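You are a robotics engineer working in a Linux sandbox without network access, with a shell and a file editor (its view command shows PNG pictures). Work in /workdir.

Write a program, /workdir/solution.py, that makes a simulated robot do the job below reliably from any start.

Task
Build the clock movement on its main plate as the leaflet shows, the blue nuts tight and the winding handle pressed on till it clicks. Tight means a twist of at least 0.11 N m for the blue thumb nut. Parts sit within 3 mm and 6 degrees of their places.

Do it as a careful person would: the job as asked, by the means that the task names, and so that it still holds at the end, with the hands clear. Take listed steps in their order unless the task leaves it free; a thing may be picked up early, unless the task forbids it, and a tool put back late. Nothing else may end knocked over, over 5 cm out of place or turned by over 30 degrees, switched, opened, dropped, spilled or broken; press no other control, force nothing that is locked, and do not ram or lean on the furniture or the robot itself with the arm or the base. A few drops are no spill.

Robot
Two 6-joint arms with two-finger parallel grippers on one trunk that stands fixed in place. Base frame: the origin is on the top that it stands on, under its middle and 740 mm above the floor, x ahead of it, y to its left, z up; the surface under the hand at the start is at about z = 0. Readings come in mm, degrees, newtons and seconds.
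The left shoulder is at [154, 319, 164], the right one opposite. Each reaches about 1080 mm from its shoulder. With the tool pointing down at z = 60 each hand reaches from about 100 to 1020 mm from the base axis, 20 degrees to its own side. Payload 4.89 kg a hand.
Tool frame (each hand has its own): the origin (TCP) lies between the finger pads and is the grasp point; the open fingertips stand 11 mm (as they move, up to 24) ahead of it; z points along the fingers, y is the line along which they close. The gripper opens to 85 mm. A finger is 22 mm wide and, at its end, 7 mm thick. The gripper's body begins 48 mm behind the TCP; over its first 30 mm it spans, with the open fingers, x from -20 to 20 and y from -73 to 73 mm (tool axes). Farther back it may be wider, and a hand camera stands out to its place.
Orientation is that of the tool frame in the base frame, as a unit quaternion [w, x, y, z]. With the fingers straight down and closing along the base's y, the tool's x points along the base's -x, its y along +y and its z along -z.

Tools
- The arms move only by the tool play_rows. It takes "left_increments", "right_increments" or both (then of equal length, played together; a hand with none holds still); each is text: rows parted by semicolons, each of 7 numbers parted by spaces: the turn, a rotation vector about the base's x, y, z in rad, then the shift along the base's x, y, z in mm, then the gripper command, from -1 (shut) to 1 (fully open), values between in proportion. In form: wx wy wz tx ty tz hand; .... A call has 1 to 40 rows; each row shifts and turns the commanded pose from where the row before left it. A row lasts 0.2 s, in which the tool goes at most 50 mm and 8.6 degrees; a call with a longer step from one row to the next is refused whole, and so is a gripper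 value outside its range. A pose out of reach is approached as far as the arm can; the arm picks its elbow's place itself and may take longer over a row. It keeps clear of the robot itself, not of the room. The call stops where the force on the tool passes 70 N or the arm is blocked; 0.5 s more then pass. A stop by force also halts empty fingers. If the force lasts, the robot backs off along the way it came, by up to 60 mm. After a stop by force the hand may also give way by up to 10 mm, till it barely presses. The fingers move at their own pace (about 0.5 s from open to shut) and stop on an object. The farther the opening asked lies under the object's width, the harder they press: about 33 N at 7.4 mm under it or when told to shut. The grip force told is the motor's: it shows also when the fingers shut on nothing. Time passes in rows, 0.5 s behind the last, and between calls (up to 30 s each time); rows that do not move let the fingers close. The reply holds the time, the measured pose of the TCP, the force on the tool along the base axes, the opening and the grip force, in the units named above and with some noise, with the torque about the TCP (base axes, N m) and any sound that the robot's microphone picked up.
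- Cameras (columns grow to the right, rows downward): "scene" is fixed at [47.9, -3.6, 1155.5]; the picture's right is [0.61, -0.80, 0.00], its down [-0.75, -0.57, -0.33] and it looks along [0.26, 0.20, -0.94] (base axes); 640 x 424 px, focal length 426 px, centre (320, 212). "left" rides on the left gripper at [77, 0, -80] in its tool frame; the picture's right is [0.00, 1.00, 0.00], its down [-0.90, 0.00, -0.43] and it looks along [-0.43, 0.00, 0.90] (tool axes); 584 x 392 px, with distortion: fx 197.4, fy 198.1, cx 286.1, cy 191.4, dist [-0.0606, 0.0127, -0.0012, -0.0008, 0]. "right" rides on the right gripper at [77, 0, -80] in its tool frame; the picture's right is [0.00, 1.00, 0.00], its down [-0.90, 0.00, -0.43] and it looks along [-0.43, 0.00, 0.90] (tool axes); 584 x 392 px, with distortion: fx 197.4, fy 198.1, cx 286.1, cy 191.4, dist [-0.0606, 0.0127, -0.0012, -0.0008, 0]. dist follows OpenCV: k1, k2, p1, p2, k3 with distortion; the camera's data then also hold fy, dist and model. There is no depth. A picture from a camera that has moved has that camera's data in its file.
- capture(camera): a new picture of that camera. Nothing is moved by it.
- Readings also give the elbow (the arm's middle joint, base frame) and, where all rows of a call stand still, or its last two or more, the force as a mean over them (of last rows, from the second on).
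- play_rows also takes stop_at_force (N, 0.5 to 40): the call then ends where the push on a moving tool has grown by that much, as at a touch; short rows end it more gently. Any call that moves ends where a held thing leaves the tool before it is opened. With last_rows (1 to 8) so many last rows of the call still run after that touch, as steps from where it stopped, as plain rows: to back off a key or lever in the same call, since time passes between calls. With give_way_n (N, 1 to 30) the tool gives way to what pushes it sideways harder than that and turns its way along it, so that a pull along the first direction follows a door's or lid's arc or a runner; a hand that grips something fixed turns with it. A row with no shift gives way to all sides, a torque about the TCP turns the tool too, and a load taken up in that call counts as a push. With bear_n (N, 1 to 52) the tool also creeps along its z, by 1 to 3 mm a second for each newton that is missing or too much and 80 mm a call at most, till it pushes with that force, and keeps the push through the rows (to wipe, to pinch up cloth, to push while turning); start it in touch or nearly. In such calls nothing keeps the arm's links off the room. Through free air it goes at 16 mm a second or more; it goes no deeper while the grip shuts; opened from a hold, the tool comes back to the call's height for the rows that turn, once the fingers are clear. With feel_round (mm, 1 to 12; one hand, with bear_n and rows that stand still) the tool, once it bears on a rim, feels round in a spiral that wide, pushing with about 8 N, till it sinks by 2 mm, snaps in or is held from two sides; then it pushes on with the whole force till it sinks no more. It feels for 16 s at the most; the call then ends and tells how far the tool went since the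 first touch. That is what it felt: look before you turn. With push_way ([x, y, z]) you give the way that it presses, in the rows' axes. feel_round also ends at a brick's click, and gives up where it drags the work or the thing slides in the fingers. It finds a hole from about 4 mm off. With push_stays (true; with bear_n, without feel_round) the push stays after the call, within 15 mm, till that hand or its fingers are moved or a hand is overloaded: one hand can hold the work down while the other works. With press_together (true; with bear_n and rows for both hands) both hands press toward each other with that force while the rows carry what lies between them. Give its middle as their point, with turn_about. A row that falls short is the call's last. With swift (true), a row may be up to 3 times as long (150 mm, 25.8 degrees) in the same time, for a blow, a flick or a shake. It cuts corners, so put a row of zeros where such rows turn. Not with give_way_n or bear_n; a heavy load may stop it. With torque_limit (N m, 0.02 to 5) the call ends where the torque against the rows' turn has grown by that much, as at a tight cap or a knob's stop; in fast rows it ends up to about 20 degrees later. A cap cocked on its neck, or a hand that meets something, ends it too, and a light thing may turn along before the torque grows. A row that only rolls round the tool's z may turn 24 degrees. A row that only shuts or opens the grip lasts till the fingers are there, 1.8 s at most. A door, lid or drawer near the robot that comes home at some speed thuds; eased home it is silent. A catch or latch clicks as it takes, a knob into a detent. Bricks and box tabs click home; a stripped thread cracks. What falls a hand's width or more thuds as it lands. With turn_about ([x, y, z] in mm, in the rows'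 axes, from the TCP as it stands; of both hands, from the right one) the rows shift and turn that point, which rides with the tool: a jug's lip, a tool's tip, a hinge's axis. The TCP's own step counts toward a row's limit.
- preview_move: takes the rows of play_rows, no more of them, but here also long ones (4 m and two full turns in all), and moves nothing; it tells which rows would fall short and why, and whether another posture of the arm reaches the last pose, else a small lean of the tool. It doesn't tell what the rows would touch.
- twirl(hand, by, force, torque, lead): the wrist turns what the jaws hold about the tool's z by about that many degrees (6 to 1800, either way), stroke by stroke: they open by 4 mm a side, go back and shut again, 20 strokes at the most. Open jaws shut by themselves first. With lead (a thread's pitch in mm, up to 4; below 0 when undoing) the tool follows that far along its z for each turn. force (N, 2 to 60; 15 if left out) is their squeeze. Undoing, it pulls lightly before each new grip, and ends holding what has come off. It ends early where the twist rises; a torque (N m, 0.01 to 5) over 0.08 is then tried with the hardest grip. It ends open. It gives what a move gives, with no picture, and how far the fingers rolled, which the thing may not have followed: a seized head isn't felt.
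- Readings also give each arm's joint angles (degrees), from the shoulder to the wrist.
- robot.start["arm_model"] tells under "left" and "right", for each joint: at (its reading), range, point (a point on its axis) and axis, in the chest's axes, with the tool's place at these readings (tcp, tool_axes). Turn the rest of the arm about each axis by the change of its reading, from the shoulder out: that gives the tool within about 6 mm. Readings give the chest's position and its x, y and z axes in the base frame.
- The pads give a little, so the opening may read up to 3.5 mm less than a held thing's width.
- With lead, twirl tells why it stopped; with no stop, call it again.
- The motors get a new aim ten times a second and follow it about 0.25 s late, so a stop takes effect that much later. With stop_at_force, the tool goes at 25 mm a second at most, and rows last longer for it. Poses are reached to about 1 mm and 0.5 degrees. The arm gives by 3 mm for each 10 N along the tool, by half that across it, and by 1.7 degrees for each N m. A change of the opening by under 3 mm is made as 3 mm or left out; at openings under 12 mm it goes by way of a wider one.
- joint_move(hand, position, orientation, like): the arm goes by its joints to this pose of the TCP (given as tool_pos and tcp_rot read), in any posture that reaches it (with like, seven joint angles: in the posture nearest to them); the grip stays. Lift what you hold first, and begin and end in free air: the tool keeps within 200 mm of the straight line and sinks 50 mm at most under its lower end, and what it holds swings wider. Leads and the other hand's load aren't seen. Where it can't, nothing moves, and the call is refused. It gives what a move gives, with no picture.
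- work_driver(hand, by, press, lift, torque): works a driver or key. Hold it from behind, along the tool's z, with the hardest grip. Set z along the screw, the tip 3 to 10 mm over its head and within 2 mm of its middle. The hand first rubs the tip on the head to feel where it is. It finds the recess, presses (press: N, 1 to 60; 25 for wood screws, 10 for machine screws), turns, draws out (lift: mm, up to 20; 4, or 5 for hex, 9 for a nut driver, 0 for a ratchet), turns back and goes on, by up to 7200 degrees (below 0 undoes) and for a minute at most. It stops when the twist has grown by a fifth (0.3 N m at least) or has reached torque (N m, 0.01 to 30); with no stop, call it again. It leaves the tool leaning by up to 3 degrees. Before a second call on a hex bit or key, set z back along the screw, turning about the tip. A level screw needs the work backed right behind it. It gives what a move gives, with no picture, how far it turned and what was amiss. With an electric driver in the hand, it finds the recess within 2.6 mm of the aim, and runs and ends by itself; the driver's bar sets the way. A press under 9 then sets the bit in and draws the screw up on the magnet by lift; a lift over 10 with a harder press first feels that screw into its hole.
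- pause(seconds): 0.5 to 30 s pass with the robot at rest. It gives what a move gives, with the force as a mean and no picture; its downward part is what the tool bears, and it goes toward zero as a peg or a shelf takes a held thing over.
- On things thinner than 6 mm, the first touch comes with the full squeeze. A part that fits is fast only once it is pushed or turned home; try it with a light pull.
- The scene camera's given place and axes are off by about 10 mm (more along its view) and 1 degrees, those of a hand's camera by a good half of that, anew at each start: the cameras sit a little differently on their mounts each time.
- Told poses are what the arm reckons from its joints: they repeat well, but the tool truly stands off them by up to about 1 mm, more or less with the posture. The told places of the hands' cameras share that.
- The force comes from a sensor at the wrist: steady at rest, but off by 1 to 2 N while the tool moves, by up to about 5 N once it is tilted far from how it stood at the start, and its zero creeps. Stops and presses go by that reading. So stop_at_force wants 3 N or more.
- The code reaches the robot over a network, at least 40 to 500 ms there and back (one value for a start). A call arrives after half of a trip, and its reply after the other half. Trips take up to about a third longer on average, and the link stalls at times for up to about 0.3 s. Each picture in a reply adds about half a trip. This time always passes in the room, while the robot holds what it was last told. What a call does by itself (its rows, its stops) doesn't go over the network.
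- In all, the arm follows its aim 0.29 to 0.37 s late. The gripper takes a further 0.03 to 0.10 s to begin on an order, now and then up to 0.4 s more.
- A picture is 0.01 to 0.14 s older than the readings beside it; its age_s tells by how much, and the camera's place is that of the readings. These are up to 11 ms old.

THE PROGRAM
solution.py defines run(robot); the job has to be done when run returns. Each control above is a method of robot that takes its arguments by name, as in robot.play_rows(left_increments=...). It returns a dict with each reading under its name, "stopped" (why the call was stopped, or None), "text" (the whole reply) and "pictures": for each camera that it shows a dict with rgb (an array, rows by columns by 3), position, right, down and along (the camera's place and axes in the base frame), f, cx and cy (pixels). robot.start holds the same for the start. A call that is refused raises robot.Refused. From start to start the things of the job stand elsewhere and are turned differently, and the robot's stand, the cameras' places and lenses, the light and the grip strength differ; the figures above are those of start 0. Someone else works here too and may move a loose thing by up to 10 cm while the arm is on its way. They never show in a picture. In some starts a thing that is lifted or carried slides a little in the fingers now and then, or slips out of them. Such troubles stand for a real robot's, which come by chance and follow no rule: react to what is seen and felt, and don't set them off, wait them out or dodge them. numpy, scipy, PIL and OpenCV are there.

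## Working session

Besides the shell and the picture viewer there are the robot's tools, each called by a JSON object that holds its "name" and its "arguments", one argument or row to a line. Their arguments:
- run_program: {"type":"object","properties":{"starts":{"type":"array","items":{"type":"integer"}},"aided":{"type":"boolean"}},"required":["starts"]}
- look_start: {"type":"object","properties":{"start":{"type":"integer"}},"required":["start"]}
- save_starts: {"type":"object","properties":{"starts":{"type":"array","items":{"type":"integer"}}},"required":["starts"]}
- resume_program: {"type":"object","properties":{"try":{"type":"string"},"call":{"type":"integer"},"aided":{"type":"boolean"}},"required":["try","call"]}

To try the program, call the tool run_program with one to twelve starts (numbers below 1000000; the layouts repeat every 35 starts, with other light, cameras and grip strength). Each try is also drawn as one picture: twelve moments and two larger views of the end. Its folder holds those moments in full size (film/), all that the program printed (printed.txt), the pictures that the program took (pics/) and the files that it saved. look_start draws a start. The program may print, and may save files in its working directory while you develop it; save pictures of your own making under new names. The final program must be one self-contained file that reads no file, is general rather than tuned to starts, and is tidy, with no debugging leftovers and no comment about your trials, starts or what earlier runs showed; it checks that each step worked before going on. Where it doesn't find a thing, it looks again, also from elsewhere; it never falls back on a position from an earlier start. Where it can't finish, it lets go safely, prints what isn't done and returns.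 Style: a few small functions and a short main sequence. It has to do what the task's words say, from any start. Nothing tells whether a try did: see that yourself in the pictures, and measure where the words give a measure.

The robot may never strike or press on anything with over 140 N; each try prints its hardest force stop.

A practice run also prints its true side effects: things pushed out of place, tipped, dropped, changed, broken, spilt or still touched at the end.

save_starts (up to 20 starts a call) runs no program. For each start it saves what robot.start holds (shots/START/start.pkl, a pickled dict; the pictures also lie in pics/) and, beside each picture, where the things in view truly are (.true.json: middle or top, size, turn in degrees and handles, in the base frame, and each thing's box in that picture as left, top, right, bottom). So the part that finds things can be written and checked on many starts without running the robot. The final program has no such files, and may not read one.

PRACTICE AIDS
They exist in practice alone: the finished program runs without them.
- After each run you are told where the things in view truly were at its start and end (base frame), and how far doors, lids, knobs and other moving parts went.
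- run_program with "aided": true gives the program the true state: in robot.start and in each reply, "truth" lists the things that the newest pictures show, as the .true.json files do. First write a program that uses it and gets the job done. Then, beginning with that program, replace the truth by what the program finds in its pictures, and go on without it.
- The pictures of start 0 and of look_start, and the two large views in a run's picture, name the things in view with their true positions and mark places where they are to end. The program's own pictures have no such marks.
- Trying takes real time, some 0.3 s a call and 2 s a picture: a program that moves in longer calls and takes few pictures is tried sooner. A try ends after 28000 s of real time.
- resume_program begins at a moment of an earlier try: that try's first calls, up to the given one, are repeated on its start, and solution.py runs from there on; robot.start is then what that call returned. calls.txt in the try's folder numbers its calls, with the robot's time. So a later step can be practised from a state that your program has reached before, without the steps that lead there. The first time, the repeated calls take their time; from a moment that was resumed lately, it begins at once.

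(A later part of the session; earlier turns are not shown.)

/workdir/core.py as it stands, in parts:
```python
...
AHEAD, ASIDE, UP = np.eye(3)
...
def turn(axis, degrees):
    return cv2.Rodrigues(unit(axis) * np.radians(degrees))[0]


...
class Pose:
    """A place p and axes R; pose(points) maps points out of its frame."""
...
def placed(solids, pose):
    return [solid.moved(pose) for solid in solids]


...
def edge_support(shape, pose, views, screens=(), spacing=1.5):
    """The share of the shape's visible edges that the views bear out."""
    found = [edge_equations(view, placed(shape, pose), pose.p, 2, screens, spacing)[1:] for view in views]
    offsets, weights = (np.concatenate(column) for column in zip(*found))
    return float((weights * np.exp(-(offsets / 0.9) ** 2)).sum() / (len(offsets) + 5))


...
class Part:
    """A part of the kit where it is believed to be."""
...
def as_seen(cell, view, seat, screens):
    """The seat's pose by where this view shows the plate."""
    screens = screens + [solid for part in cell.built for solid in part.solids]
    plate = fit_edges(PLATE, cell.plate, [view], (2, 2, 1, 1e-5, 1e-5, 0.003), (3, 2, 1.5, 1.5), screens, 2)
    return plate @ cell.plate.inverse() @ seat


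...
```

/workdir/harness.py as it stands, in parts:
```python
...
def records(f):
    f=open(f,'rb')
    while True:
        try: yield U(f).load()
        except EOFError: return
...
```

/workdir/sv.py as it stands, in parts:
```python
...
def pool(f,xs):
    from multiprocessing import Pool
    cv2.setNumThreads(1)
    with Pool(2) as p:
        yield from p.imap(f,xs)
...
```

```bash
cd /workdir && cat src/70_build.py src/90_main.py; cat harness.py probes.py
```

```text
# ---------------------------------------------------------------- handling the parts

NUT_TORQUE, NUT_LEAD, MOST_PRESS = 0.16, 1.5, 48.0


def reachable_plan(cell, part, seat):
    """The working hand's first plan whose two ends the robot agrees to, or None."""
    refused = []
    for plan in itertools.islice(plans(cell, cell.hand, part, seat), 60):
        for tool in (part.pose @ plan.grip.tool, plan.goal @ plan.grip.tool):
            if any(np.abs(tool.step_to(other)).max() < 0.01 for other in refused):
                break
            if not cell.route(tool):
                refused.append(tool)
                cell.failures.append((cell.hand, tool))
                break
        else:
            return plan
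        if len(refused) > 12:
            break
    return None


def approach(cell, parts, seat):
    """Picks a part and a hand, and looks closely; returns the part as it is seen, and a plan or None."""
    parts = sorted(parts, key=lambda part: (not part.is_upright, np.linalg.norm(part.middle - cell.hand.pose.p)))
    plan = next(filter(None, (best_plan(cell, part, seat) for part in parts)), None)
    part = plan.part if plan else parts[0]
    cell.use(plan.hand if plan else cell.by_ease(part.middle)[0])
    cell.last_seen = part.middle
    seen = [other for other in inspect(cell, part.middle)
            if other.kind is part.kind and np.linalg.norm(other.middle - part.middle) < 25]
    if not seen:
        raise Trouble(f"the {part.kind.name} is not where it was thought to be")
    part = min(seen, key=lambda other: np.linalg.norm(other.middle - part.middle))
    return part, reachable_plan(cell, part, seat)


def go_over(cell, tool, height):
    if not cell.go(tool + height * UP, [tool]):
        cell.failures.append((cell.hand, tool))
        raise Trouble("no way was found")


def take(cell, part, grip):
    """Grips the part, after a last look at it from right above."""
    hand, name = cell.hand, part.kind.name
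    hand.opening = grip.opening
    go_over(cell, part.pose @ grip.tool, HOVER)
    view = hand.look()
    seen = Part(part.kind, part.pose).fit(part.views + [view], part.screens, (2, 1.5))
    if edge_support(part.kind.shape, seen.pose, [view], part.screens) < 0.45 * seen.support:
        raise Trouble(f"the {name} is no longer where it was")
    part.pose += seen.middle - part.middle
    goal = part.pose @ grip.tool
    hand.settle(goal + 18 * UP)
    hand.lower(goal.p[2])
    x, _, z, _, lean, _ = Pose().step_to(goal.inverse() @ hand.pose)
    if hand.pose.p[2] - goal.p[2] < 3:
        hand.grip(0)
    if not hand.holds or abs(hand.width - grip.width) > grip.doubt:
        cell.failures.append((hand, goal))
        hand.grip(grip.opening)
        raise Trouble(f"the grip on the {name} missed")
    cell.parts.remove(part)
    hand.load = Part(part.kind, (grip.tool @ Pose().nudged(np.array([x, 0, z, 0, lean, 0]))).inverse())


def check_load(hand, view):
    """Notes how the view shows the load in the fingers, where it may have slid or turned; tells if it shows well."""
    kind, pads = hand.load.kind, Pose((0, 0, fingertip(hand.width) - 5))
    if not hand.holds:
        raise Trouble(f"the {kind.name} slipped out")
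    shape, tool = placed(hand.load.solids, pads.inverse()), hand.pose @ pads
    slack, fits = (1, 0.5, 0.03, 1e-4, 1e-4, 1e-4 if kind.is_round else 0.01), []
    for drop, lean in (*itertools.product(np.arange(0, 14, 1.5), [0]), *itertools.product((0, 5), range(-24, 25, 8))):
        pose = fit_edges(shape, tool @ Pose((0, 0, drop), turn(ASIDE, lean)), [view], slack, (3, 2, 1.5), axes=tool.R)
        fits.append((edge_support(shape, pose, [view]) - 0.03 * bool(drop) - 0.08 * bool(lean), pose))
    support, pose = max(fits, key=lambda item: item[0])
    hand.load.pose = hand.pose.inverse() @ pose @ pads.inverse() @ hand.load.pose
    return support > 0.3


def let_go(hand, width, play):
    hand.grip(width + 5)
    hand.grip(width + play)
    hand.lift(30)


def put_down(cell, place):
    """Sets the load down on the bench in this pose."""
    hand, load = cell.hand, cell.hand.load
    go_over(cell, place @ load.pose.inverse(), 20)
    check_load(hand, hand.look())
    goal = place @ load.pose.inverse()
    hand.settle(goal + 10 * UP)
    hand.lower(goal.p[2] - 3, slowly=13, force=3.5)
    cell.parts.append(Part(load.kind, hand.pose @ load.pose))
    let_go(hand, hand.width, 12)


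def set_aside(cell, plan):
    """Puts the load down on any free spot, or else where it came from."""
    hand = cell.hand
    grip = plan.grip._replace(tool=hand.load.pose.inverse())
    across, _, down = (plan.goal @ grip.tool).R[2]
    spots = free_spots(cell, hand, plan.part, cell.hands)
    places = Planner(cell, hand, plan.part).set_downs(grip, np.degrees(np.arctan2(across, -down)), spots)
    for place in [place for _, place in itertools.islice(places, 3)] + [plan.part.pose]:
        if hand.holds:
            with contextlib.suppress(Trouble):
                put_down(cell, place)


def as_seen(cell, view, seat, screens):
    """The seat's pose by where this view shows the plate."""
    screens = screens + [solid for part in cell.built for solid in part.solids]
    plate = fit_edges(PLATE, cell.plate, [view], (2, 2, 1, 1e-5, 1e-5, 0.003), (3, 2, 1.5, 1.5), screens, 2)
    return plate @ cell.plate.inverse() @ seat


def slide_on(hand, seated, entry):
    """Lowers the load over its pin; the heights are the tool's, at the seat and where the pin is met."""
    for _ in range(3):
        if hand.pose.p[2] < entry - 4 or not hand.lower(max(entry - 5, seated - 2), slowly=9):
            hand.lower(seated - 2, force=6)
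        if hand.holds and hand.pose.p[2] > seated + 2.5:
            free = hand.push
            hand.play(STILL + STILL[:1], bear_n=8, feel_round=5)
            hand.ease_off(free)
        if not hand.holds:
            raise Trouble(f"the {hand.load.kind.name} slipped out")
        if hand.pose.p[2] < seated + 2.5:
            return
    raise Trouble(f"the {hand.load.kind.name} would not go on its pin")


def put_on(cell, seat, entry):
    """Brings the load over its pin and lowers it as far as it goes."""
    hand, load, rise = cell.hand, cell.hand.load, entry - seat.p[2]
    go_over(cell, seat @ load.pose.inverse(), rise + 12)
    view = hand.look()
    if not check_load(hand, view) or (hand.pose @ load.pose).tilt > 5:
        raise Trouble(f"the {load.kind.name} has turned in the fingers")
    goal = as_seen(cell, view, seat, placed(load.solids, hand.pose)) @ load.pose.inverse()
    hand.settle(goal + (rise + 4) * UP)
    if load.kind.name == "nut":
        hand.lower(goal.p[2], slowly=15)
    else:
        slide_on(hand, goal.p[2], goal.p[2] + rise)


def tighten(hand):
    for _ in range(6):
        hand.reply = hand.robot.twirl(hand=hand.side, by=900, force=15, torque=NUT_TORQUE, lead=NUT_LEAD)
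        hand.opening = hand.width
        if "torque asked" in (hand.reply["stopped"] or ""):
            return
    raise Trouble("the nut did not come tight")


def press_home(hand):
    free, clicked = hand.push, False
    for _ in range(30):
        hand.play([np.r_[0, 0, -1.5, 0, 0, 0], *STILL])
        clicked = "snap" in str(hand.reply.get("heard"))
        if clicked or hand.push - free > MOST_PRESS:
            break
    hand.ease_off(free)
    if not clicked:
        raise Trouble("the handle did not click")


FASTENINGS = {"nut": tighten, "handle": press_home}


def sits_right(cell, kind, seat):
    """Whether a look from above shows the part on its seat, rather than higher on its pin or turned."""
    view, screens = cell.hand.look(), [solid for part in cell.built for solid in part.solids]
    seat = as_seen(cell, view, seat, placed(kind.shape, seat))
    right = [seat + height * UP for height in range(-2, 3)]
    wrong = [seat + height * UP for height in (*range(4, 12), *range(12, 45, 2))]
    wrong += [seat @ Pose(R=turn(UP, yaw)) for yaw in range(-35, 36, 7) if yaw and kind.name == "fork"]
    best, other = (max(edge_support(kind.shape, pose, [view], screens) for pose in poses) for poses in (right, wrong))
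    return best > max(0.33, (0.87 if kind.name == "pillar" else 0.97) * other)


def carry_out(cell, plan, entry):
    """Takes the part, and puts it down or builds it in as planned."""
    hand, kind = cell.hand, plan.part.kind
    take(cell, plan.part, plan.grip)
    try:
        if kind.name not in FASTENINGS or np.linalg.norm((plan.part.pose.p - plan.goal.p)[:2]) > 2.5:
            hand.lift(24)
            if not plan.is_seat:
                return put_down(cell, plan.goal)
            put_on(cell, plan.goal, entry)
        if kind.name in FASTENINGS:
            FASTENINGS[kind.name](hand)
    except Trouble:
        cell.last_seen = hand.pose.p
        if hand.holds:
            set_aside(cell, plan)
        raise
    cell.last_seen = plan.goal(kind.middle)
    let_go(hand, plan.grip.width, 6)
    if not sits_right(cell, kind, plan.goal):
        raise Trouble(f"the {kind.name} does not show on its seat")
    cell.built.append(Part(kind, plan.goal))


def shove(cell, part):
    """Pushes the part a little way with the shut fingers."""
    hand = cell.hand
    hand.grip(0)
    for _, (start, end) in itertools.islice(Planner(cell, hand, part).shoves(), 8):
        if cell.go(start + HOVER * UP, [start, end]):
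            hand.settle(start + 18 * UP)
            cell.failures.append((hand, start))
            if not hand.lower(start.p[2]):
                hand.slide(end, 3, stop_at_force=8)
                part.pose += hand.pose.p - start.p
            hand.slide(hand.pose + (4 * unit(start.p - end.p) + 4 * UP))
            return hand.lift(40)


def make_room(cell, part):
    """Moves a neighbour of the part away, or else the part itself."""
    neighbours = [other for other in cell.parts if other is not part and distance(other.solids, part.middle) < 50]
    plan = approach(cell, neighbours, None)[1] if any(best_plan(cell, other, None) for other in neighbours) else None
    if plan:
        carry_out(cell, plan, None)
    else:
        shove(cell, part)


def free_hand(hand):
    """Opens and raises the hand. What it still holds is first lowered onto whatever is under it."""
    if hand.holds:
        hand.lower(0)
    hand.grip(max(hand.opening, hand.width + 8))
    hand.slide(raised(hand.pose), 15)


def recover(cell, kind, seat):
    """Frees the hand; if a part has gone missing, looks on the seat's pin and round where it last was."""
    free_hand(cell.hand)
    if kind in missing(cell) and np.linalg.norm((cell.last_seen - seat(kind.middle))[:2]) < 40:
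        inspect(cell, seat(kind.middle), hunches=[Part(kind, seat + height * UP) for height in range(0, 40, 6)])
    if missing(cell):
        inspect(cell, cell.last_seen * (1, 1, 0), 140, (-135, -45, 45, 135))


def fit_part(cell, name, seat, entry):
    """Brings a part of this kind to its seat, standing it up or making room round it first where that is needed."""
    kind, seat, count, mishaps = KINDS[name], cell.plate @ seat, len(cell.built), 0
    for _ in range(18):
        try:
            if mishaps:
                recover(cell, kind, seat)
            parts = locate(cell, kind)
            if not parts:
                break
            part, plan = approach(cell, parts, seat)
            if plan and (mishaps < 4 or plan.is_seat):
                carry_out(cell, plan, entry)
            else:
                make_room(cell, part)
            if len(cell.built) > count:
                return
            mishaps = 0
        except Trouble as trouble:
            print(f"Trying again: {trouble}.")
            mishaps += 1
    raise Trouble(f"the {name} could not be fitted")
def run(robot):
    cell = Cell(robot)
    try:
        survey(cell)
        for step in STEPS:
            fit_part(cell, *step)
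    except Trouble as trouble:
        print(f"Stopped: {trouble}. Not fitted: {', '.join(name for name, *_ in STEPS[len(cell.built):])}.")
    with contextlib.suppress(Trouble):
        free_hand(cell.hand)
        cell.park()
"""development harness round core.py: logs, checkpoints, records"""
import sys,time,pickle,types,json,os,traceback,io
import core
from core import *
np.set_printoptions(precision=1,suppress=True,linewidth=200)
S=types.SimpleNamespace(calls=0,t=0.,truth=[],log=None,t0=time.time(),rec=[],cell=None,depth=0)
NAME={'barrel':'mainspring barrel','centre':'centre wheel','third':'third wheel','fourth':'fourth wheel','escape':'escape wheel','fork':'pallet fork','balance':'balance wheel','ratchet':'ratchet wheel','pillar':'brass pillar','nut':'blue thumb nut','handle':'winding handle'}
def log(*a):
    S.log.write('[%d %.0f %.0f] '%(S.calls,S.t,time.time()-S.t0)+' '.join(str(x) for x in a)+'\n'); S.log.flush()
class Rec:
    def __init__(s,robot): s.r=robot; s.start=robot.start; s.Refused=robot.Refused
    def __getattr__(s,n):
        f=getattr(s.r,n)
        def g(**k):
            r=f(**k); S.calls+=1; S.t=r.get('time',S.t)
            if n=='capture': S.truth=r.get('truth',[])
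            if n!='preview_move' and (r.get('stopped') or r.get('heard')):
                h=S.cell.hand.side; log('   *',n,str(r.get('stopped'))[:70],r.get('heard') or '',np.array(r[h+'_tool_pos'])+S.cell.hand.offset,'F',np.array(r[h+'_ft_force']),'w',r[h+'_grip_width'])
            if n=='twirl': log('   twirl',r['text'][-330:].replace('\n',' | '))
            return r
        return g
class P(pickle.Pickler):
    keep=False
    def persistent_id(s,o):
        if isinstance(o,Rec): return 'robot'
        if isinstance(o,Kind): return 'kind:'+o.name
        if isinstance(o,View) and not s.keep: return 'view'
        if isinstance(o,np.ndarray) and o.ndim==3 and o.dtype==np.uint8 and not s.keep: return 'view'
class U(pickle.Unpickler):
    robot=None
    def persistent_load(s,k): return s.robot if k=='robot' else None if k=='view' else KINDS[k[5:]]
def slim(v):
    w=View.__new__(View); w.__dict__={k:x for k,x in v.__dict__.items() if k not in('slopes','chances','evidence','finger_mask')}
    w.hand=types.SimpleNamespace(mount=v.hand.mount,offset=v.hand.offset,pose=v.hand.pose,width=v.hand.width,side=v.hand.side); return w
def record(tag,**k):
    p=P(S.recf); p.keep=True; p.dump(dict(tag=tag,call=S.calls,truth=S.truth,**{a:slim(b) if isinstance(b,View) else [slim(v) for v in b] if a=='views' else b for a,b in k.items()})); S.recf.flush()
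def records(f):
    f=open(f,'rb')
    while True:
        try: yield U(f).load()
        except EOFError: return
def true_of(kind,pose):
    c=pose((-4.6,0,21) if kind.name=='fork' else kind.middle)
    T=[t for t in S.truth if t['name']==NAME.get(kind.name,kind.name)]
    t=min(T,key=lambda t:np.linalg.norm(t['centre']-c),default=None)
    return 'true%s t%s'%(np.array(t['centre'])-c,t.get('tilt')) if t and np.linalg.norm(t['centre']-c)<60 else ''
def sp(p): return '%s %s t%.0f su%.2f'%(p.kind.name,p.middle,p.pose.tilt,p.support)
def wrap(name,before=None,after=None,owner=core):
    if not hasattr(owner,name): return
    f=getattr(owner,name)
    def g(*a,**k):
        if before: before(*a,**k)
        r=f(*a,**k)
        if after: after(r,*a,**k)
        return r
    setattr(owner,name,g)
def checkpoint(cell,*a):
    n=len(cell.built); P(open(f'ck{n}.pkl','wb')).dump(cell); log('=== step',n,a[0])
def install():
    exec(open('/workdir/probes.py').read(),globals())
def main(robot):
    S.log=open('log.txt','w'); S.recf=open('rec.pkl','wb'); r=Rec(robot); cfg=json.load(open('/workdir/dev.json')); install()
    init=Cell.__init__
    def cell_init(self,robot):
        if cfg.get('ckpt'):
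            u=U(open('/workdir/'+cfg['ckpt'],'rb')); u.robot=r; self.__dict__=u.load().__dict__
            for h in self.hands: h.reply=robot.start
            core.survey=lambda cell:None; core.STEPS_ALL=core.STEPS
        else: init(self,robot)
        S.cell=self
    Cell.__init__=cell_init
    fit=core.fit_part; todo=iter(range(99))
    def fit_part(cell,*step):
        k=next(todo)
        if k<len(cell.built): return
        if k>=cfg.get('stop',99): raise Trouble('dev stop')
        checkpoint(cell,*step); fit(cell,*step)
    core.fit_part=fit_part
    core.print=lambda *a:(log('PRINT',*a),print(*a))
    try:
        if cfg.get('script'):
            Cell(r); exec(open('/workdir/'+cfg['script']).read(),dict(globals(),cell=S.cell,robot=r))
        else: core.run(r)
    except Exception:
        log(traceback.format_exc()); print(traceback.format_exc()[-600:])
    import resource
    print('rss',resource.getrusage(0).ru_maxrss//1000,'cpu %.0f'%time.process_time(),'built',len(S.cell.built),'calls',S.calls,'sim %.0f real %.0f'%(S.t,time.time()-S.t0))
wrap('survey',after=lambda r,cell:log('survey',cell.plate.p,'off',cell.hands[1].offset,'missing',[k.name for k in missing(cell)],[sp(p) for p in cell.parts if not p.is_upright]))
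wrap('take_stock',after=lambda r,cell,views,grid,doubted=():(log(' stock',len(views),[sp(p)+' '+true_of(p.kind,p.pose) for p in r][:4],'miss',[k.name for k in missing(cell)]),
     len(views)<6 and record('stock',views=views,found=[(p.kind,p.pose) for p in r],doubted=[(p.kind,p.pose) for p in doubted],parts=[(p.kind,p.pose) for p in cell.parts if p not in r],built=[(p.kind,p.pose) for p in cell.built],centre=grid.mean((0,1)))))
def _plan(r,cell,part,seat):
    if not r: return log(' no plan')
    a,b=part.pose@r.grip.tool,r.goal@r.grip.tool
    log(' plan',r.hand.side,'seat' if r.is_seat else 'relay t%.0f %s'%(r.goal.tilt,r.goal.p),'c%.1f w%.1f/%.1f s%.0f/%.0f'%(r.cost,r.grip.width,r.grip.opening,180-a.tilt,180-b.tilt),'tip',r.grip.tool((0,0,fingertip(r.grip.width))))
wrap('reachable_plan',after=_plan)
wrap('take',after=lambda r,cell,part,grip:log(' took',sp(part),true_of(part.kind,part.pose),'w',cell.hand.width))
def _hold(r,hand,view):
    kind=hand.load.kind; f=hand.load.pose; d=S.held.step_to(f); log(' hold',f(kind.middle)-S.held(kind.middle),np.degrees(d[3:]),'w',hand.width,'su %.2f'%edge_support(kind.shape,hand.pose@f,[view]),true_of(kind,hand.pose@f)); record('hold',view=view,kind=kind,held=S.held,fitted=f,width=hand.width)
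wrap('check_load',before=lambda hand,view:setattr(S,'held',hand.load.pose),after=_hold)
wrap('slide_on',before=lambda hand,seated,entry:log(' slide from',hand.pose.p),after=lambda r,hand,seated,entry:log(' slid to %.1f over seat'%(hand.pose.p[2]-seated),hand.pose.p))
wrap('put_down',after=lambda r,cell,place:log(' put down',sp(cell.parts[-1])))
wrap('shove',before=lambda cell,part:log('PRINT shove',sp(part)),after=lambda r,cell,part:log(' shoved',sp(part)))
wrap('tighten',before=lambda hand:log(' nut from',hand.pose.p),after=lambda r,hand:log(' nut to',hand.pose.p)); core.FASTENINGS['nut']=core.tighten
_look=Hand.look
def _look2(self):
    S.view=_look(self); return S.view
Hand.look=_look2
_go=Cell.go
def _go2(self,goal,onward=()):
    r=_go(self,goal,onward)
    if self.hand.holds and r and S.top>168: log(' high carry %.0f'%S.top)
    return r
Cell.go=_go2
wrap('route',after=lambda r,*a,**k:setattr(S,'top',max(p.p[2] for p in r) if r else 0),owner=Cell)
wrap('sits_right',after=lambda r,cell,kind,seat:(log(' sits',r,'%.2f'%edge_support(kind.shape,seat,[S.view],[s for o in cell.built for s in o.solids]),true_of(kind,seat)),record('sits',view=S.view,kind=kind,pose=seat,built=[(p.kind,p.pose) for p in cell.built],plate=cell.plate)))
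```

```bash
cd /workdir && cat t1.py; cat pl.py; cat det.py; cat an.py; cat lg.sh; cat build.sh
```

```text
import harness,glob,sys,types
from core import *
from sv import pool
def one(f):
    out=[]
    try:
      for r in harness.records(f):
        if r['tag']!='sits': continue
        v=r['view']; k=r['kind']; cell=types.SimpleNamespace(hand=types.SimpleNamespace(look=lambda:v),built=[Part(*x) for x in r['built']],plate=r['plate']); s=r['pose']
        out.append((k.name,[sits_right(cell,k,q) for q in (s,s+-4*UP,s+-7*UP,s@Pose(R=turn(UP,7)),s@Pose(R=turn(UP,-7)),s@Pose(R=turn(UP,3)),s@Pose(R=turn(UP,60)))]))
    except pickle.UnpicklingError as e: pass
    return out
import pickle
R=[x for o in pool(one,glob.glob('runs/02[14]*/rec.pkl')) for x in o]
for name in SHAPES: a=np.array([x[1] for x in R if x[0]==name]); print(name,len(a),a.sum(0))
"""offline planner test"""
from sv import *
from fake import Fake
import fake,time,sys
def mk(n):
    plate,floor,P=pickle.load(open(f'v/cell{n}.pkl','rb')); cell=Cell(Fake(fake.start(n))); cell.set_plate(plate); cell.floor=floor; cell.furniture[-1]=easel(floor.leaflet,215)
    cell.parts=[Part(KINDS[k],p) for k,p in P]; cell.use(cell.hands[0]); return cell
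def one(n):
    cell=mk(n); out=[]; t=time.time(); worst=(0,'')
    for name,seat,entry in STEPS:
        seat=cell.plate@seat
        for k in range(5):
            parts=sorted([p for p in cell.parts if p.kind.name==name],key=lambda p:(not p.is_upright,np.linalg.norm(p.middle-cell.hand.pose.p)))
            if not parts: break
            plan=next(filter(None,(best_plan(cell,p,seat) for p in parts)),None)
            if not plan: out.append(f'NOPLAN {name} t{parts[0].pose.tilt:.0f} {parts[0].middle.round()}'); cell.parts.remove(parts[0]); break
            cell.use(plan.hand); part=plan.part; plan=reachable_plan(cell,part,seat)
            if not plan: out.append(f'UNREACH {name}'); continue
            tool=part.pose@plan.grip.tool
            cell.go(tool); cell.go(plan.goal@plan.grip.tool)
            if not plan.is_seat: out.append('%s%s t%d>%d w%d s%d/%d c%.0f'%(name[:4]+'@%d,%d'%tuple(part.middle[:2]),plan.hand.side[0].upper(),part.pose.tilt,plan.goal.tilt,plan.grip.width,180-tool.tilt,180-(plan.goal@plan.grip.tool).tilt,plan.cost))
            part.pose=plan.goal if plan.goal.tilt<170 else plan.goal@Pose((0,0,44),DOWN)
            if plan.is_seat:
                worst=max(worst,(round(float(plan.cost),1),name)); cell.parts.remove(part); cell.built.append(part); break
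    return f'{n} {time.time()-t:.0f}s {worst} '+' | '.join(out)
if __name__=='__main__':
    for r in pool(one,[int(a) for a in sys.argv[1:]] or range(35)): print(r,flush=True)
"""offline: stock-taking on survey data -> v/cell{n}.pkl"""
from sv import *
from fake import Fake
import time,sys,collections
def mkcell(d):
    cell=Cell(Fake(d.start)); cell.set_plate(d.plate); return cell
def one(n):
    d=load(n); t=time.time(); cell=mkcell(d); V=[v for v in d.views if v.tag in('cal','survey')]
    cell.floor=Floor(cell.plate,V); lf=cell.floor.leaflet=spot_leaflet(cell.plate,V); cell.furniture[-1]=easel(lf,215); F=take_stock(cell,V,cell.floor.grid); out=[]
    cell.floor.pegs=[peg for peg in cell.floor.pegs if all(distance(part.solids, peg.pose.p + 5 * UP) > 12 for part in cell.parts)]
    miss=[k.name for k in missing(cell)]; used=set(); S=hot_spots(V,cell.floor.grid) if miss else []
    for k,tt in things(d):
        c=np.array(tt['centre']); P=[p for p in F if p.kind.name==k]
        p=min(P,key=lambda p:np.linalg.norm(p.middle-c),default=None)
        if p is None or np.linalg.norm(p.middle-c)>25:
            out.append('%s@%d,%d rank %s'%(k,*c[:2],[i for i,s in enumerate(S) if np.linalg.norm((s-c)[:2])<25][:1])); continue
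        e=np.linalg.norm(p.middle-c if k!='fork' else p.pose((-4.6,0,21))-c); tl=p.pose.tilt; used.add(id(p))
        if e>(3.5 if k not in HOLES else 9) or abs(tl-tt['tilt'])>6: out.append('%s@%d,%d e%.1f t%d/%d su%.2f'%(k,*c[:2],e,tl,tt['tilt'],p.support))
    ex=['%s t%d %.2f'%(p.kind.name,p.pose.tilt,p.support) for p in F if id(p) not in used and (not p.is_upright or p.support<.5)]
    pickle.dump((d.plate,cell.floor,[(p.kind.name,p.pose) for p in F]),open(f'v/cell{n}.pkl','wb'))
    return str(cell.plate.local(lf.p).round())+'%.1f '%np.degrees(cell.plate.step_to(lf)[5])+'%d %ds pegs %d MISS %s BAD %s X %s'%(n,time.time()-t,len(cell.floor.pegs),miss,out,ex)
if __name__=='__main__':
    for r in pool(one,[int(a) for a in sys.argv[1:]] or range(35)): print(r,flush=True)
"""anomalies in run logs: python3 an.py 024"""
import sys,re,glob
def vec(s): return [float(x) for x in s.split()]
for f in sorted(glob.glob(f'runs/{sys.argv[1]}*/log.txt')):
    print('##',f.split('/')[1]); step=''; plan=''
    for l in open(f):
        l=re.sub(r' +',' ',l.strip()).replace('[ ','['); m=re.match(r'\[(\d+) \d+ \d+\] ?(.*)',l)
        if not m: print(l[:150]); continue
        c,l=m[1],m[2]; bad=False
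        if l.startswith('==='): step=l[9:]; continue
        if l.startswith('plan'): plan=l[5:].split(' tip')[0]; bad=float(re.search(r' c(\d+\.\d)',l)[1])>float(sys.argv[2]) if len(sys.argv)>2 else False
        t=re.search(r'true\[(.*?)\] t(\d+)',l); e=max(map(abs,vec(t[1]))) if t else 0
        if l.startswith('hold'):
            m=re.search(r'hold \[(.*?)\] \[(.*?)\]',l); bad=max(map(abs,vec(m[1])))>1.7 or max(map(abs,vec(m[2])))>2 or e>1.9 or (t and 3<int(t[2])<80)
            l+=' <'+plan
        elif l.startswith('slid to'): bad=abs(float(l.split()[2]))>1.6
        elif l.startswith('sits'): bad=e>1.5 or 'False' in l
        elif l.startswith('took'): bad=e>1.5
        elif l.startswith('PRINT') or l.startswith('no plan'): bad=True
        elif l.startswith('*'): bad=not re.search('changed by as|sank and bears|twirl|snap',l); l=l.replace('play_rows stopped in ','')
        elif l.startswith('survey'): bad='missing []' not in l; l=l[:100]
        if bad: print(c,step,'|',l[:170])
#!/bin/bash
# lg.sh run from-step to-step
awk -v a=$2 -v b=${3:-99} '/=== step/{s=$6} s>=a&&s<=b' runs/$1/log.txt | grep -v "twirl\|slide from\|nut from" | sed 's/^\[\([0-9]*\) [0-9]* [0-9]*\]/\1/; s/play_rows stopped in row \([0-9]*\) ([a-z]* hand): the force on the tool changed by as muc*/touch r\1/; s/  */ /g; s/ miss \[\]//; s/\[ /[/g' | cut -c1-${W:-190}
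#!/bin/bash
cd /workdir; python3 - <<'P'
import glob
open('core.py','w').write('\n\n'.join(open(f).read() for f in sorted(glob.glob('src/*.py'))))
P
```

```bash
cd /workdir && export OMP_NUM_THREADS=1 OPENBLAS_NUM_THREADS=1 && ./build.sh && cat > t1.py <<'E'
import harness,glob,sys,types,pickle
from core import *
from sv import pool
def one(f):
    out=[]
    try:
      for r in harness.records(f):
        if r['tag']!='sits' or r['kind'].name!='fork': continue
        v=r['view']; k=r['kind']; cell=types.SimpleNamespace(hand=types.SimpleNamespace(look=lambda:v),built=[Part(*x) for x in r['built']],plate=r['plate']); s=r['pose']
        sc=[x for p in cell.built for x in p.solids]
        s=as_seen(cell,v,s,placed(k.shape,s))
        out.append(f+' '+' '.join('%.2f'%edge_support(k.shape,s@Pose(R=turn(UP,y)),[v],sc) for y in range(-14,15,2))+' | '+' '.join('%.2f'%edge_support(k.shape,s+h*UP,[v],sc) for h in range(-2,10))+str([(t['turn'] if 'turn' in t else t) for t in r['truth'] if 'fork' in t['name']]))
    except pickle.UnpicklingError as e: pass
    return out
for o in pool(one,glob.glob('runs/02[145]*/rec.pkl')):
    for x in o: print(x)
E
python3 t1.py; (time python3 det.py) > det.out 2>&1; cat det.out | cut -c1-250
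```

```text
runs/021_start14/rec.pkl 0.36 0.35 0.32 0.31 0.35 0.42 0.47 0.46 0.42 0.38 0.35 0.33 0.31 0.30 0.31 | 0.43 0.47 0.46 0.40 0.34 0.28 0.26 0.29 0.29 0.30 0.29 0.25[{'name': 'pallet fork', 'centre': [291.0, 20.0, 49.0], 'size': [32.0, 32.0, 42.0], 'yaw': 35.0, 'tilt': 0, 'foot_top_z': [28.0, 70.0]}]
runs/024_start29/rec.pkl 0.46 0.45 0.41 0.42 0.47 0.49 0.52 0.55 0.50 0.48 0.46 0.44 0.41 0.42 0.42 | 0.53 0.56 0.55 0.48 0.43 0.40 0.37 0.38 0.38 0.40 0.38 0.33[{'name': 'pallet fork', 'centre': [291.0, -80.0, 49.0], 'size': [32.0, 32.0, 42.0], 'yaw': 35.0, 'tilt': 0, 'foot_top_z': [28.0, 70.0]}]
runs/024_start8/rec.pkl 0.46 0.45 0.43 0.41 0.42 0.48 0.53 0.57 0.53 0.47 0.44 0.43 0.42 0.39 0.41 | 0.52 0.55 0.57 0.54 0.47 0.44 0.44 0.43 0.43 0.44 0.45 0.44[{'name': 'pallet fork', 'centre': [291.0, -80.0, 49.0], 'size': [32.0, 32.0, 42.0], 'yaw': 35.0, 'tilt': 0, 'foot_top_z': [28.0, 70.0]}]
runs/024_start21/rec.pkl 0.49 0.51 0.48 0.46 0.44 0.42 0.42 0.46 0.53 0.62 0.66 0.58 0.50 0.46 0.45 | 0.39 0.41 0.46 0.46 0.42 0.37 0.32 0.30 0.34 0.39 0.43 0.38[{'name': 'pallet fork', 'centre': [292.0, -81.0, 49.0], 'size': [32.0, 32.0, 42.0], 'yaw': 39.0, 'tilt': 0, 'foot_top_z': [28.0, 70.0]}]
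runs/021_start23/rec.pkl 0.41 0.38 0.39 0.39 0.44 0.49 0.50 0.46 0.41 0.41 0.42 0.41 0.38 0.37 0.37 | 0.43 0.46 0.46 0.45 0.42 0.38 0.38 0.39 0.40 0.41 0.43 0.41[{'name': 'pallet fork', 'centre': [291.0, -80.0, 49.0], 'size': [32.0, 32.0, 42.0], 'yaw': 35.0, 'tilt': 0, 'foot_top_z': [28.0, 70.0]}]
runs/024_start25/rec.pkl 0.39 0.41 0.39 0.39 0.39 0.40 0.46 0.49 0.48 0.45 0.42 0.40 0.39 0.42 0.41 | 0.45 0.49 0.49 0.42 0.39 0.34 0.33 0.37 0.41 0.42 0.38 0.34[{'name': 'pallet fork', 'centre': [292.0, -380.0, 49.0], 'size': [32.0, 32.0, 42.0], 'yaw': 36.0, 'tilt': 0, 'foot_top_z': [28.0, 70.0]}]
runs/021_start3/rec.pkl 0.39 0.38 0.38 0.41 0.43 0.43 0.45 0.46 0.44 0.45 0.44 0.41 0.36 0.36 0.36 | 0.41 0.45 0.46 0.37 0.34 0.34 0.31 0.34 0.36 0.39 0.38 0.34[{'name': 'pallet fork', 'centre': [291.0, -80.0, 49.0], 'size': [32.0, 32.0, 42.0], 'yaw': 37.0, 'tilt': 0, 'foot_top_z': [28.0, 70.0]}]
runs/024_start0/rec.pkl 0.39 0.38 0.37 0.37 0.42 0.47 0.51 0.50 0.46 0.45 0.41 0.37 0.37 0.37 0.39 | 0.42 0.48 0.50 0.43 0.37 0.33 0.33 0.36 0.39 0.39 0.39 0.34[{'name': 'pallet fork', 'centre': [291.0, 20.0, 49.0], 'size': [32.0, 32.0, 42.0], 'yaw': 35.0, 'tilt': 0, 'foot_top_z': [28.0, 70.0]}]
runs/024_start13/rec.pkl 0.46 0.42 0.40 0.41 0.42 0.45 0.49 0.48 0.45 0.45 0.45 0.42 0.38 0.36 0.35 | 0.47 0.50 0.48 0.42 0.37 0.34 0.35 0.36 0.39 0.40 0.38 0.33[{'name': 'pallet fork', 'centre': [291.0, -80.0, 49.0], 'size': [32.0, 32.0, 42.0], 'yaw': 35.0, 'tilt': 0, 'foot_top_z': [28.0, 70.0]}]
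Still running in the background as job /tmp/bash_jobs.1000/4807765d5b67 (pid 21769).
```

```bash
cd /workdir && export OMP_NUM_THREADS=1 OPENBLAS_NUM_THREADS=1 && cut -c1-250 det.out; (time python3 pl.py) > pl.out 2>&1; cut -c1-400 pl.out
```

```text
[ -4. 243.  -0.]1.0 0 41s pegs 11 MISS [] BAD [] X []
[ 66. 236.  -0.]1.5 1 47s pegs 20 MISS [] BAD [] X ['handle t102 0.59']
[ -8. 229.  -0.]2.0 2 34s pegs 12 MISS [] BAD [] X ['handle t101 0.60']
[  4. 243.  -0.]0.0 3 31s pegs 12 MISS [] BAD [] X ['handle t102 0.57']
[ 24. 244.  -0.]0.0 4 44s pegs 13 MISS [] BAD [] X []
[  4. 246.  -0.]1.0 5 56s pegs 12 MISS ['centre'] BAD ['centre@175,-116 rank [0]'] X ['nut t88 0.61', 'handle t102 0.47']
[  2. 242.   0.]0.5 6 39s pegs 12 MISS [] BAD [] X ['handle t101 0.58', 'nut t88 0.61']
[ 34. 244.   0.]-1.5 7 44s pegs 12 MISS ['barrel bridge'] BAD ['barrel bridge@337,-199 rank [1]'] X ['handle t100 0.63']
[-14. 246.   0.]-0.5 8 47s pegs 10 MISS [] BAD [] X []
[  2. 242.   0.]0.5 9 44s pegs 11 MISS [] BAD [] X ['handle t102 0.62', 'nut t90 0.61']
[ 20. 236.  -0.]1.0 10 38s pegs 10 MISS [] BAD [] X ['handle t98 0.53']
[-26. 237.  -0.]-0.5 11 42s pegs 9 MISS [] BAD [] X ['handle t80 0.59']
[-36. 244.  -0.]-1.0 12 34s pegs 11 MISS [] BAD [] X ['handle t101 0.62']
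[-12. 250.   0.]1.0 13 33s pegs 10 MISS [] BAD [] X ['handle t102 0.56']
[ 26. 237.   0.]0.5 14 32s pegs 12 MISS [] BAD [] X []
[  2. 242.  -0.]0.5 15 42s pegs 11 MISS [] BAD [] X ['handle t82 0.56', 'nut t90 0.57']
[ 46. 244.  -0.]1.5 16 45s pegs 12 MISS [] BAD [] X ['handle t117 0.63']
[  4. 243.   0.]0.0 17 36s pegs 12 MISS [] BAD [] X ['handle t87 0.63']
[  2. 242.  -0.]0.5 18 37s pegs 11 MISS ['pillar'] BAD ['pillar@255,174 rank [0]'] X ['handle t108 0.56', 'nut t17 0.70']
[  8. 245.  -0.]1.0 19 39s pegs 9 MISS [] BAD [] X ['handle t83 0.64']
[ 54. 243.   0.]0.5 20 35s pegs 13 MISS [] BAD [] X ['handle t101 0.62']
[  2. 242.   0.]0.5 21 40s pegs 10 MISS [] BAD [] X ['handle t102 0.58']
[-56. 247.  -0.]-1.0 22 34s pegs 12 MISS [] BAD [] X ['handle t102 0.61']
[  4. 243.  -0.]0.0 23 35s pegs 17 MISS ['barrel bridge'] BAD ['barrel bridge@362,-271 rank [26]'] X ['handle t102 0.46']
[ 46. 243.   0.]-0.5 24 33s pegs 9 MISS [] BAD [] X ['handle t118 0.61']
[  2. 243.   0.]0.5 25 38s pegs 11 MISS [] BAD [] X []
[  8. 246.   0.]0.0 26 30s pegs 10 MISS [] BAD [] X ['handle t102 0.59']
[ -4. 247.  -0.]1.0 27 38s pegs 11 MISS [] BAD [] X ['handle t79 0.58']
[-16. 238.   0.]2.0 28 44s pegs 10 MISS [] BAD [] X ['handle t101 0.66']
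[ 18. 236.  -0.]0.5 29 39s pegs 13 MISS [] BAD [] X ['handle t101 0.58']
[ 36. 241.   0.]-1.0 30 33s pegs 11 MISS [] BAD [] X ['handle t101 0.59']
[  4. 251.   0.]0.0 31 41s pegs 13 MISS [] BAD [] X ['handle t86 0.45']
[  4. 246.  -0.]1.0 32 44s pegs 11 MISS [] BAD [] X ['handle t102 0.63']
[  0. 243.   0.]0.0 33 43s pegs 10 MISS [] BAD [] X ['handle t117 0.57']
[ 32. 244.   0.]1.0 34 47s pegs 11 MISS ['third'] BAD ['third@284,93 rank [0]'] X ['handle t91 0.60', 'nut t89 0.64']

real	11m43.803s
user	22m52.887s
sys	0m14.512s
0 57s (3.8, 'nut') UNREACH barrel | barr@126,312R t0>0 w11 s39/39 c4 | thir@201,-22R t55>0 w11 s27/30 c5 | pill@374,107R t79>90 w11 s10/0 c13 | pill@134,67R t90>0 w11 s59/30 c6 | pill@521,-35R t67>90 w11 s22/0 c12 | pill@469,-334R t90>0 w11 s40/50 c8 | ratc@501,347L t25>0 w12 s25/0 c4
1 30s (3.9, 'nut') pill@322,201R t88>0 w11 s48/39 c5 | nut@370,125L t11>0 w17 s11/0 c4 | hand@128,-12L t102>98 w10 s2/1 c13 | hand@259,-179L t98>0 w39 s48/50 c8
2 36s (7.7, 'fork') barr@411,404L t13>0 w11 s3/9 c3 | pill@281,-34L t0>0 w11 s19/19 c3 | nut@385,186L t90>90 w17 s0/0 c13 | nut@110,-148L t90>0 w17 s59/30 c6 | hand@167,-8L t101>98 w10 s2/1 c13 | hand@104,-139L t98>0 w39 s48/50 c8
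3 15s (2.8, 'fork') cent@198,-8R t45>0 w11 s15/30 c3 | hand@451,-80L t102>98 w10 s2/1 c13 | hand@104,-168L t98>0 w39 s48/50 c9
4 50s (3.9, 'fork') four@204,-245L t63>0 w11 s23/39 c3 | trai@148,-628R t0>0 w10 s30/30 c4 | nut@176,-357L t0>0 w17 s10/9 c4 | hand@385,-420L t100>98 w10 s4/1 c14 | hand@155,-128L t98>0 w39 s48/50 c8
5 22s (2.7, 'fork') pill@518,1L t89>90 w11 s15/0 c19 | pill@373,105L t90>0 w11 s39/50 c7 | nut@237,-6L t88>90 w17 s1/0 c13 | nut@142,31L t90>0 w17 s59/30 c6 | hand@435,-113L t102>98 w10 s2/1 c13 | hand@373,105L t98>0 w39 s48/50 c9
6 19s (2.8, 'fork') thir@199,22L t55>0 w11 s25/30 c3 | pill@465,109L t69>0 w11 s19/50 c4 | nut@518,3L t88>90 w17 s11/9 c14 | nut@104,-158L t90>0 w17 s50/39 c8 | hand@432,-108R t101>98 w10 s2/1 c13 | hand@131,198R t98>0 w39 s48/50 c8
7 34s (4.2, 'nut') barr@195,333R t10>0 w11 s0/9 c3 | nut@209,102L t89>0 w17 s59/30 c9 | UNREACH ratchet | ratc@281,407R t17>0 w12 s2/19 c4 | hand@424,-70R t100>98 w10 s2/1 c14 | hand@457,-221R t98>0 w39 s48/50 c9
8 48s (2.4, 'fork') cent@349,98L t46>0 w11 s16/30 c3 | UNREACH fourth | four@152,324R t0>0 w11 s40/39 c4 | esca@204,100R t73>0 w11 s35/40 c10 | nut@383,-100R t87>90 w17 s12/9 c12 | nut@115,164R t90>0 w17 s50/39 c8 | nut@502,92R t18>0 w17 s11/30 c3 | hand@387,-32R t117>98 w10 s3/21 c14 | hand@115,164R t98>0 w39 s48/50 c8
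9 42s (3.0, 'train bridge') bala@335,9R t53>0 w40 s23/30 c3 | pill@326,-41R t46>0 w11 s16/30 c5 | pill@320,160R t88>88 w44 s19/19 c16 | pill@63,191R t88>0 w11 s38/50 c6 | trai@193,-241R t0>0 w10 s30/30 c4 | nut@326,63R t87>90 w17 s7/9 c13 | nut@63,191R t90>0 w17 s50/39 c9 | nut@464,-26R t90>90 w17 s0/0 c13 | nut@380,-180R t90>0 w17 s50/39 c9 | hand@84,8L t102>102 w17 s39/39 c22 | hand@47,-162L t10
10 20s (3.1, 'fork') thir@182,396R t55>0 w11 s25/30 c3 | UNREACH fourth | esca@464,195L t56>0 w11 s26/30 c5 | pill@389,149L t74>0 w11 s34/39 c5 | hand@428,158L t98>98 w10 s8/1 c14 | hand@432,303L t98>0 w39 s48/50 c9
11 20s (3.7, 'nut') bala@200,140L t65>0 w40 s15/50 c4 | pill@298,-69L t89>0 w11 s39/50 c7 | hand@467,-49R t80>98 w39 s4/17 c15 | hand@454,-305R t98>0 w39 s48/50 c9
12 13s (3.2, 'fork') thir@308,105L t40>0 w11 s10/30 c3 | hand@439,-83L t101>0 w39 s51/50 c10
13 36s (3.0, 'nut') fork@397,14L t68>0 w11 s18/50 c6 | pill@347,-170R t89>0 w11 s39/50 c9 | pill@180,-130L t89>180 w11 s50/40 c6 | nut@287,-137L t0>0 w17 s10/9 c4 | nut@382,-101L t58>0 w17 s18/39 c5 | hand@126,-240L t102>0 w39 s52/50 c11
14 16s (2.8, 'nut') hand@186,68R t100>0 w39 s50/50 c11
15 17s (2.7, 'fork') pill@254,102R t86>0 w11 s46/39 c4 | nut@516,-136R t90>90 w17 s9/9 c13 | nut@418,-264R t90>0 w17 s50/39 c9 | hand@386,-72R t82>0 w39 s33/50 c9
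16 40s (2.7, 'fork') cent@188,152R t37>0 w11 s2/39 c4 | thir@150,-27R t54>0 w11 s4/50 c5 | pill@143,119R t89>180 w11 s50/40 c7 | nut@284,127L t0>0 w17 s10/9 c5 | hand@337,118R t117>98 w10 s7/11 c14 | hand@68,141R t98>0 w39 s48/50 c9
17 35s (2.8, 'fork') pill@388,-27R t78>0 w11 s38/39 c4 | nut@220,-71L t0>0 w17 s0/0 c5 | nut@202,80L t88>0 w17 s58/30 c7 | hand@358,93L t87>87 w38 s0/0 c17 | UNREACH handle | hand@85,-135L t87>98 w10 s11/17 c17 | hand@136,-18L t98>0 w39 s58/39 c9
18 39s (2.9, 'fork') barr@261,402R t14>0 w11 s5/19 c3 | UNREACH escape | esca@417,406R t0>0 w11 s29/30 c5 | nut@507,43L t17>0 w17 s7/9 c3 | hand@204,128R t108>98 w39 s2/11 c15 | hand@115,237R t98>0 w39 s58/39 c9 | hand@46,276R t0>0 w39 s9/9 c3
19 43s (3.0, 'fork') UNREACH balance | UNREACH balance | bala@81,-46L t0>0 w40 s29/30 c3 | nut@97,33L t0>0 w17 s9/9 c2 | nut@333,-191L t90>90 w17 s0/0 c12 | nut@53,-214L t90>0 w17 s50/39 c9 | hand@464,-81L t83>83 w38 s20/19 c17 | hand@324,153L t83>0 w39 s43/39 c5
20 19s (3.9, 'nut') pill@389,72L t78>0 w11 s38/39 c4 | pill@503,94L t88>90 w11 s1/0 c13 | pill@371,204L t90>0 w11 s59/30 c6 | hand@115,-97L t101>98 w10 s8/11 c13 | hand@107,-227L t98>0 w39 s58/39 c8
21 21s (4.1, 'fork') four@482,319L t64>0 w11 s19/50 c10 | bala@208,32R t65>0 w11 s20/50 c10 | nut@274,93R t86>0 w17 s56/30 c6 | hand@166,-48R t102>98 w10 s12/7 c13 | hand@168,164R t98>0 w39 s48/50 c8
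22 35s (4.5, 'nut') barr@93,-5L t0>0 w11 s20/19 c2 | cent@12,292R t0>0 w11 s20/19 c2 | thir@243,143R t66>0 w11 s26/39 c4 | UNREACH pillar | pill@104,-87R t0>0 w11 s29/30 c3 | trai@210,-260R t0>0 w10 s30/30 c4 | trai@407,-369R t0>0 w10 s19/19 c8 | hand@383,106R t102>98 w10 s2/1 c13 | hand@83,218R t98>0 w39 s48/50 c9
23 14s (2.6, 'fork') cent@271,99L t28>0 w11 s8/19 c3 | hand@497,-354L t102>98 w10 s9/11 c14 | hand@101,-135L t98>0 w39 s48/50 c9
24 16s (2.6, 'fork') thir@203,-16L t55>0 w11 s15/40 c3 | nut@385,-101R t37>0 w17 s11/30 c4 | hand@466,93R t118>98 w10 s8/11 c13 | hand@149,209R t98>0 w39 s48/50 c8
25 71s (3.6, 'train bridge') cent@198,-347L t45>0 w11 s11/39 c4 | bala@272,-193L t55>0 w40 s25/30 c3 | UNREACH pillar | pill@496,-439R t0>0 w11 s0/0 c3 | pill@520,-364L t63>90 w11 s26/0 c13 | pill@289,-95L t90>0 w11 s40/50 c7 | trai@172,-620R t0>0 w10 s29/30 c4 | nut@362,-327R t0>0 w17 s10/9 c4 | hand@209,-406L t91>91 w38 s0/0 c18 | hand@106,-140L t91>98 w10 s9/7 c14 | hand@169,-26L t98>0 w39 s48/
26 16s (3.1, 'fork') thir@370,314R t55>0 w11 s5/50 c5 | ratc@451,301R t26>0 w12 s6/19 c4 | hand@175,-117R t102>0 w39 s52/50 c10
27 23s (3.9, 'train bridge') pill@358,205R t75>0 w11 s35/39 c5 | trai@250,-177R t0>0 w10 s29/30 c4 | trai@134,-53R t0>0 w10 s30/30 c8 | nut@508,-43L t26>0 w17 s3/30 c5 | hand@504,110R t79>0 w39 s40/39 c6
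28 11s (4.9, 'nut') cent@215,60L t57>0 w11 s17/39 c4 | hand@156,-120L t101>0 w39 s51/50 c10
29 15s (4.1, 'nut') barr@188,203L t8>0 w11 s1/9 c3 | thir@294,84L t66>0 w11 s26/39 c4 | fork@245,105L t63>0 w11 s13/50 c5 | hand@446,-117L t101>0 w39 s51/50 c12
30 39s (2.8, 'fork') pill@339,143L t77>0 w11 s37/39 c4 | UNREACH nut | nut@52,73L t0>0 w17 s20/19 c5 | nut@225,-52L t91>0 w17 s51/39 c8 | hand@152,-5L t101>101 w17 s0/0 c17 | hand@47,-161L t101>98 w10 s2/1 c13 | hand@92,-89L t98>0 w39 s48/50 c8
31 55s (3.1, 'train bridge') barr@501,370L t16>0 w11 s6/9 c3 | trai@259,-177R t0>0 w10 s29/30 c3 | trai@458,-323R t0>0 w10 s19/19 c7 | nut@161,-30R t0>0 w17 s10/9 c2 | UNREACH nut | UNREACH nut | nut@88,-18L t0>0 w17 s50/50 c5 | hand@485,-41L t86>86 w17 s0/0 c16 | hand@125,-156L t86>0 w39 s56/30 c6
32 20s (2.9, 'fork') pill@190,-96R t89>180 w11 s40/50 c7 | nut@377,17R t91>90 w17 s8/9 c15 | nut@268,212R t90>0 w17 s50/39 c9 | nut@382,81R t90>90 w17 s19/19 c14 | nut@268,212R t90>0 w17 s50/39 c9 | hand@191,43R t102>98 w10 s12/7 c15 | hand@79,164R t98>0 w39 s48/50 c8
33 18s (3.2, 'fork') pill@386,-74L t72>0 w11 s32/39 c5 | pill@377,-96L t47>0 w11 s2/50 c5 | hand@451,-154L t117>98 w10 s8/11 c13 | hand@103,-135L t98>0 w39 s58/39 c8
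34 31s (2.8, 'fork') nut@221,-5L t0>0 w17 s10/9 c5 | nut@380,-112R t89>90 w17 s9/9 c13 | nut@409,-284R t90>0 w17 s50/39 c9 | NOPLAN handle t91 [380.  51.   6.]

real	8m46.847s
user	17m9.458s
sys	0m1.410s
```

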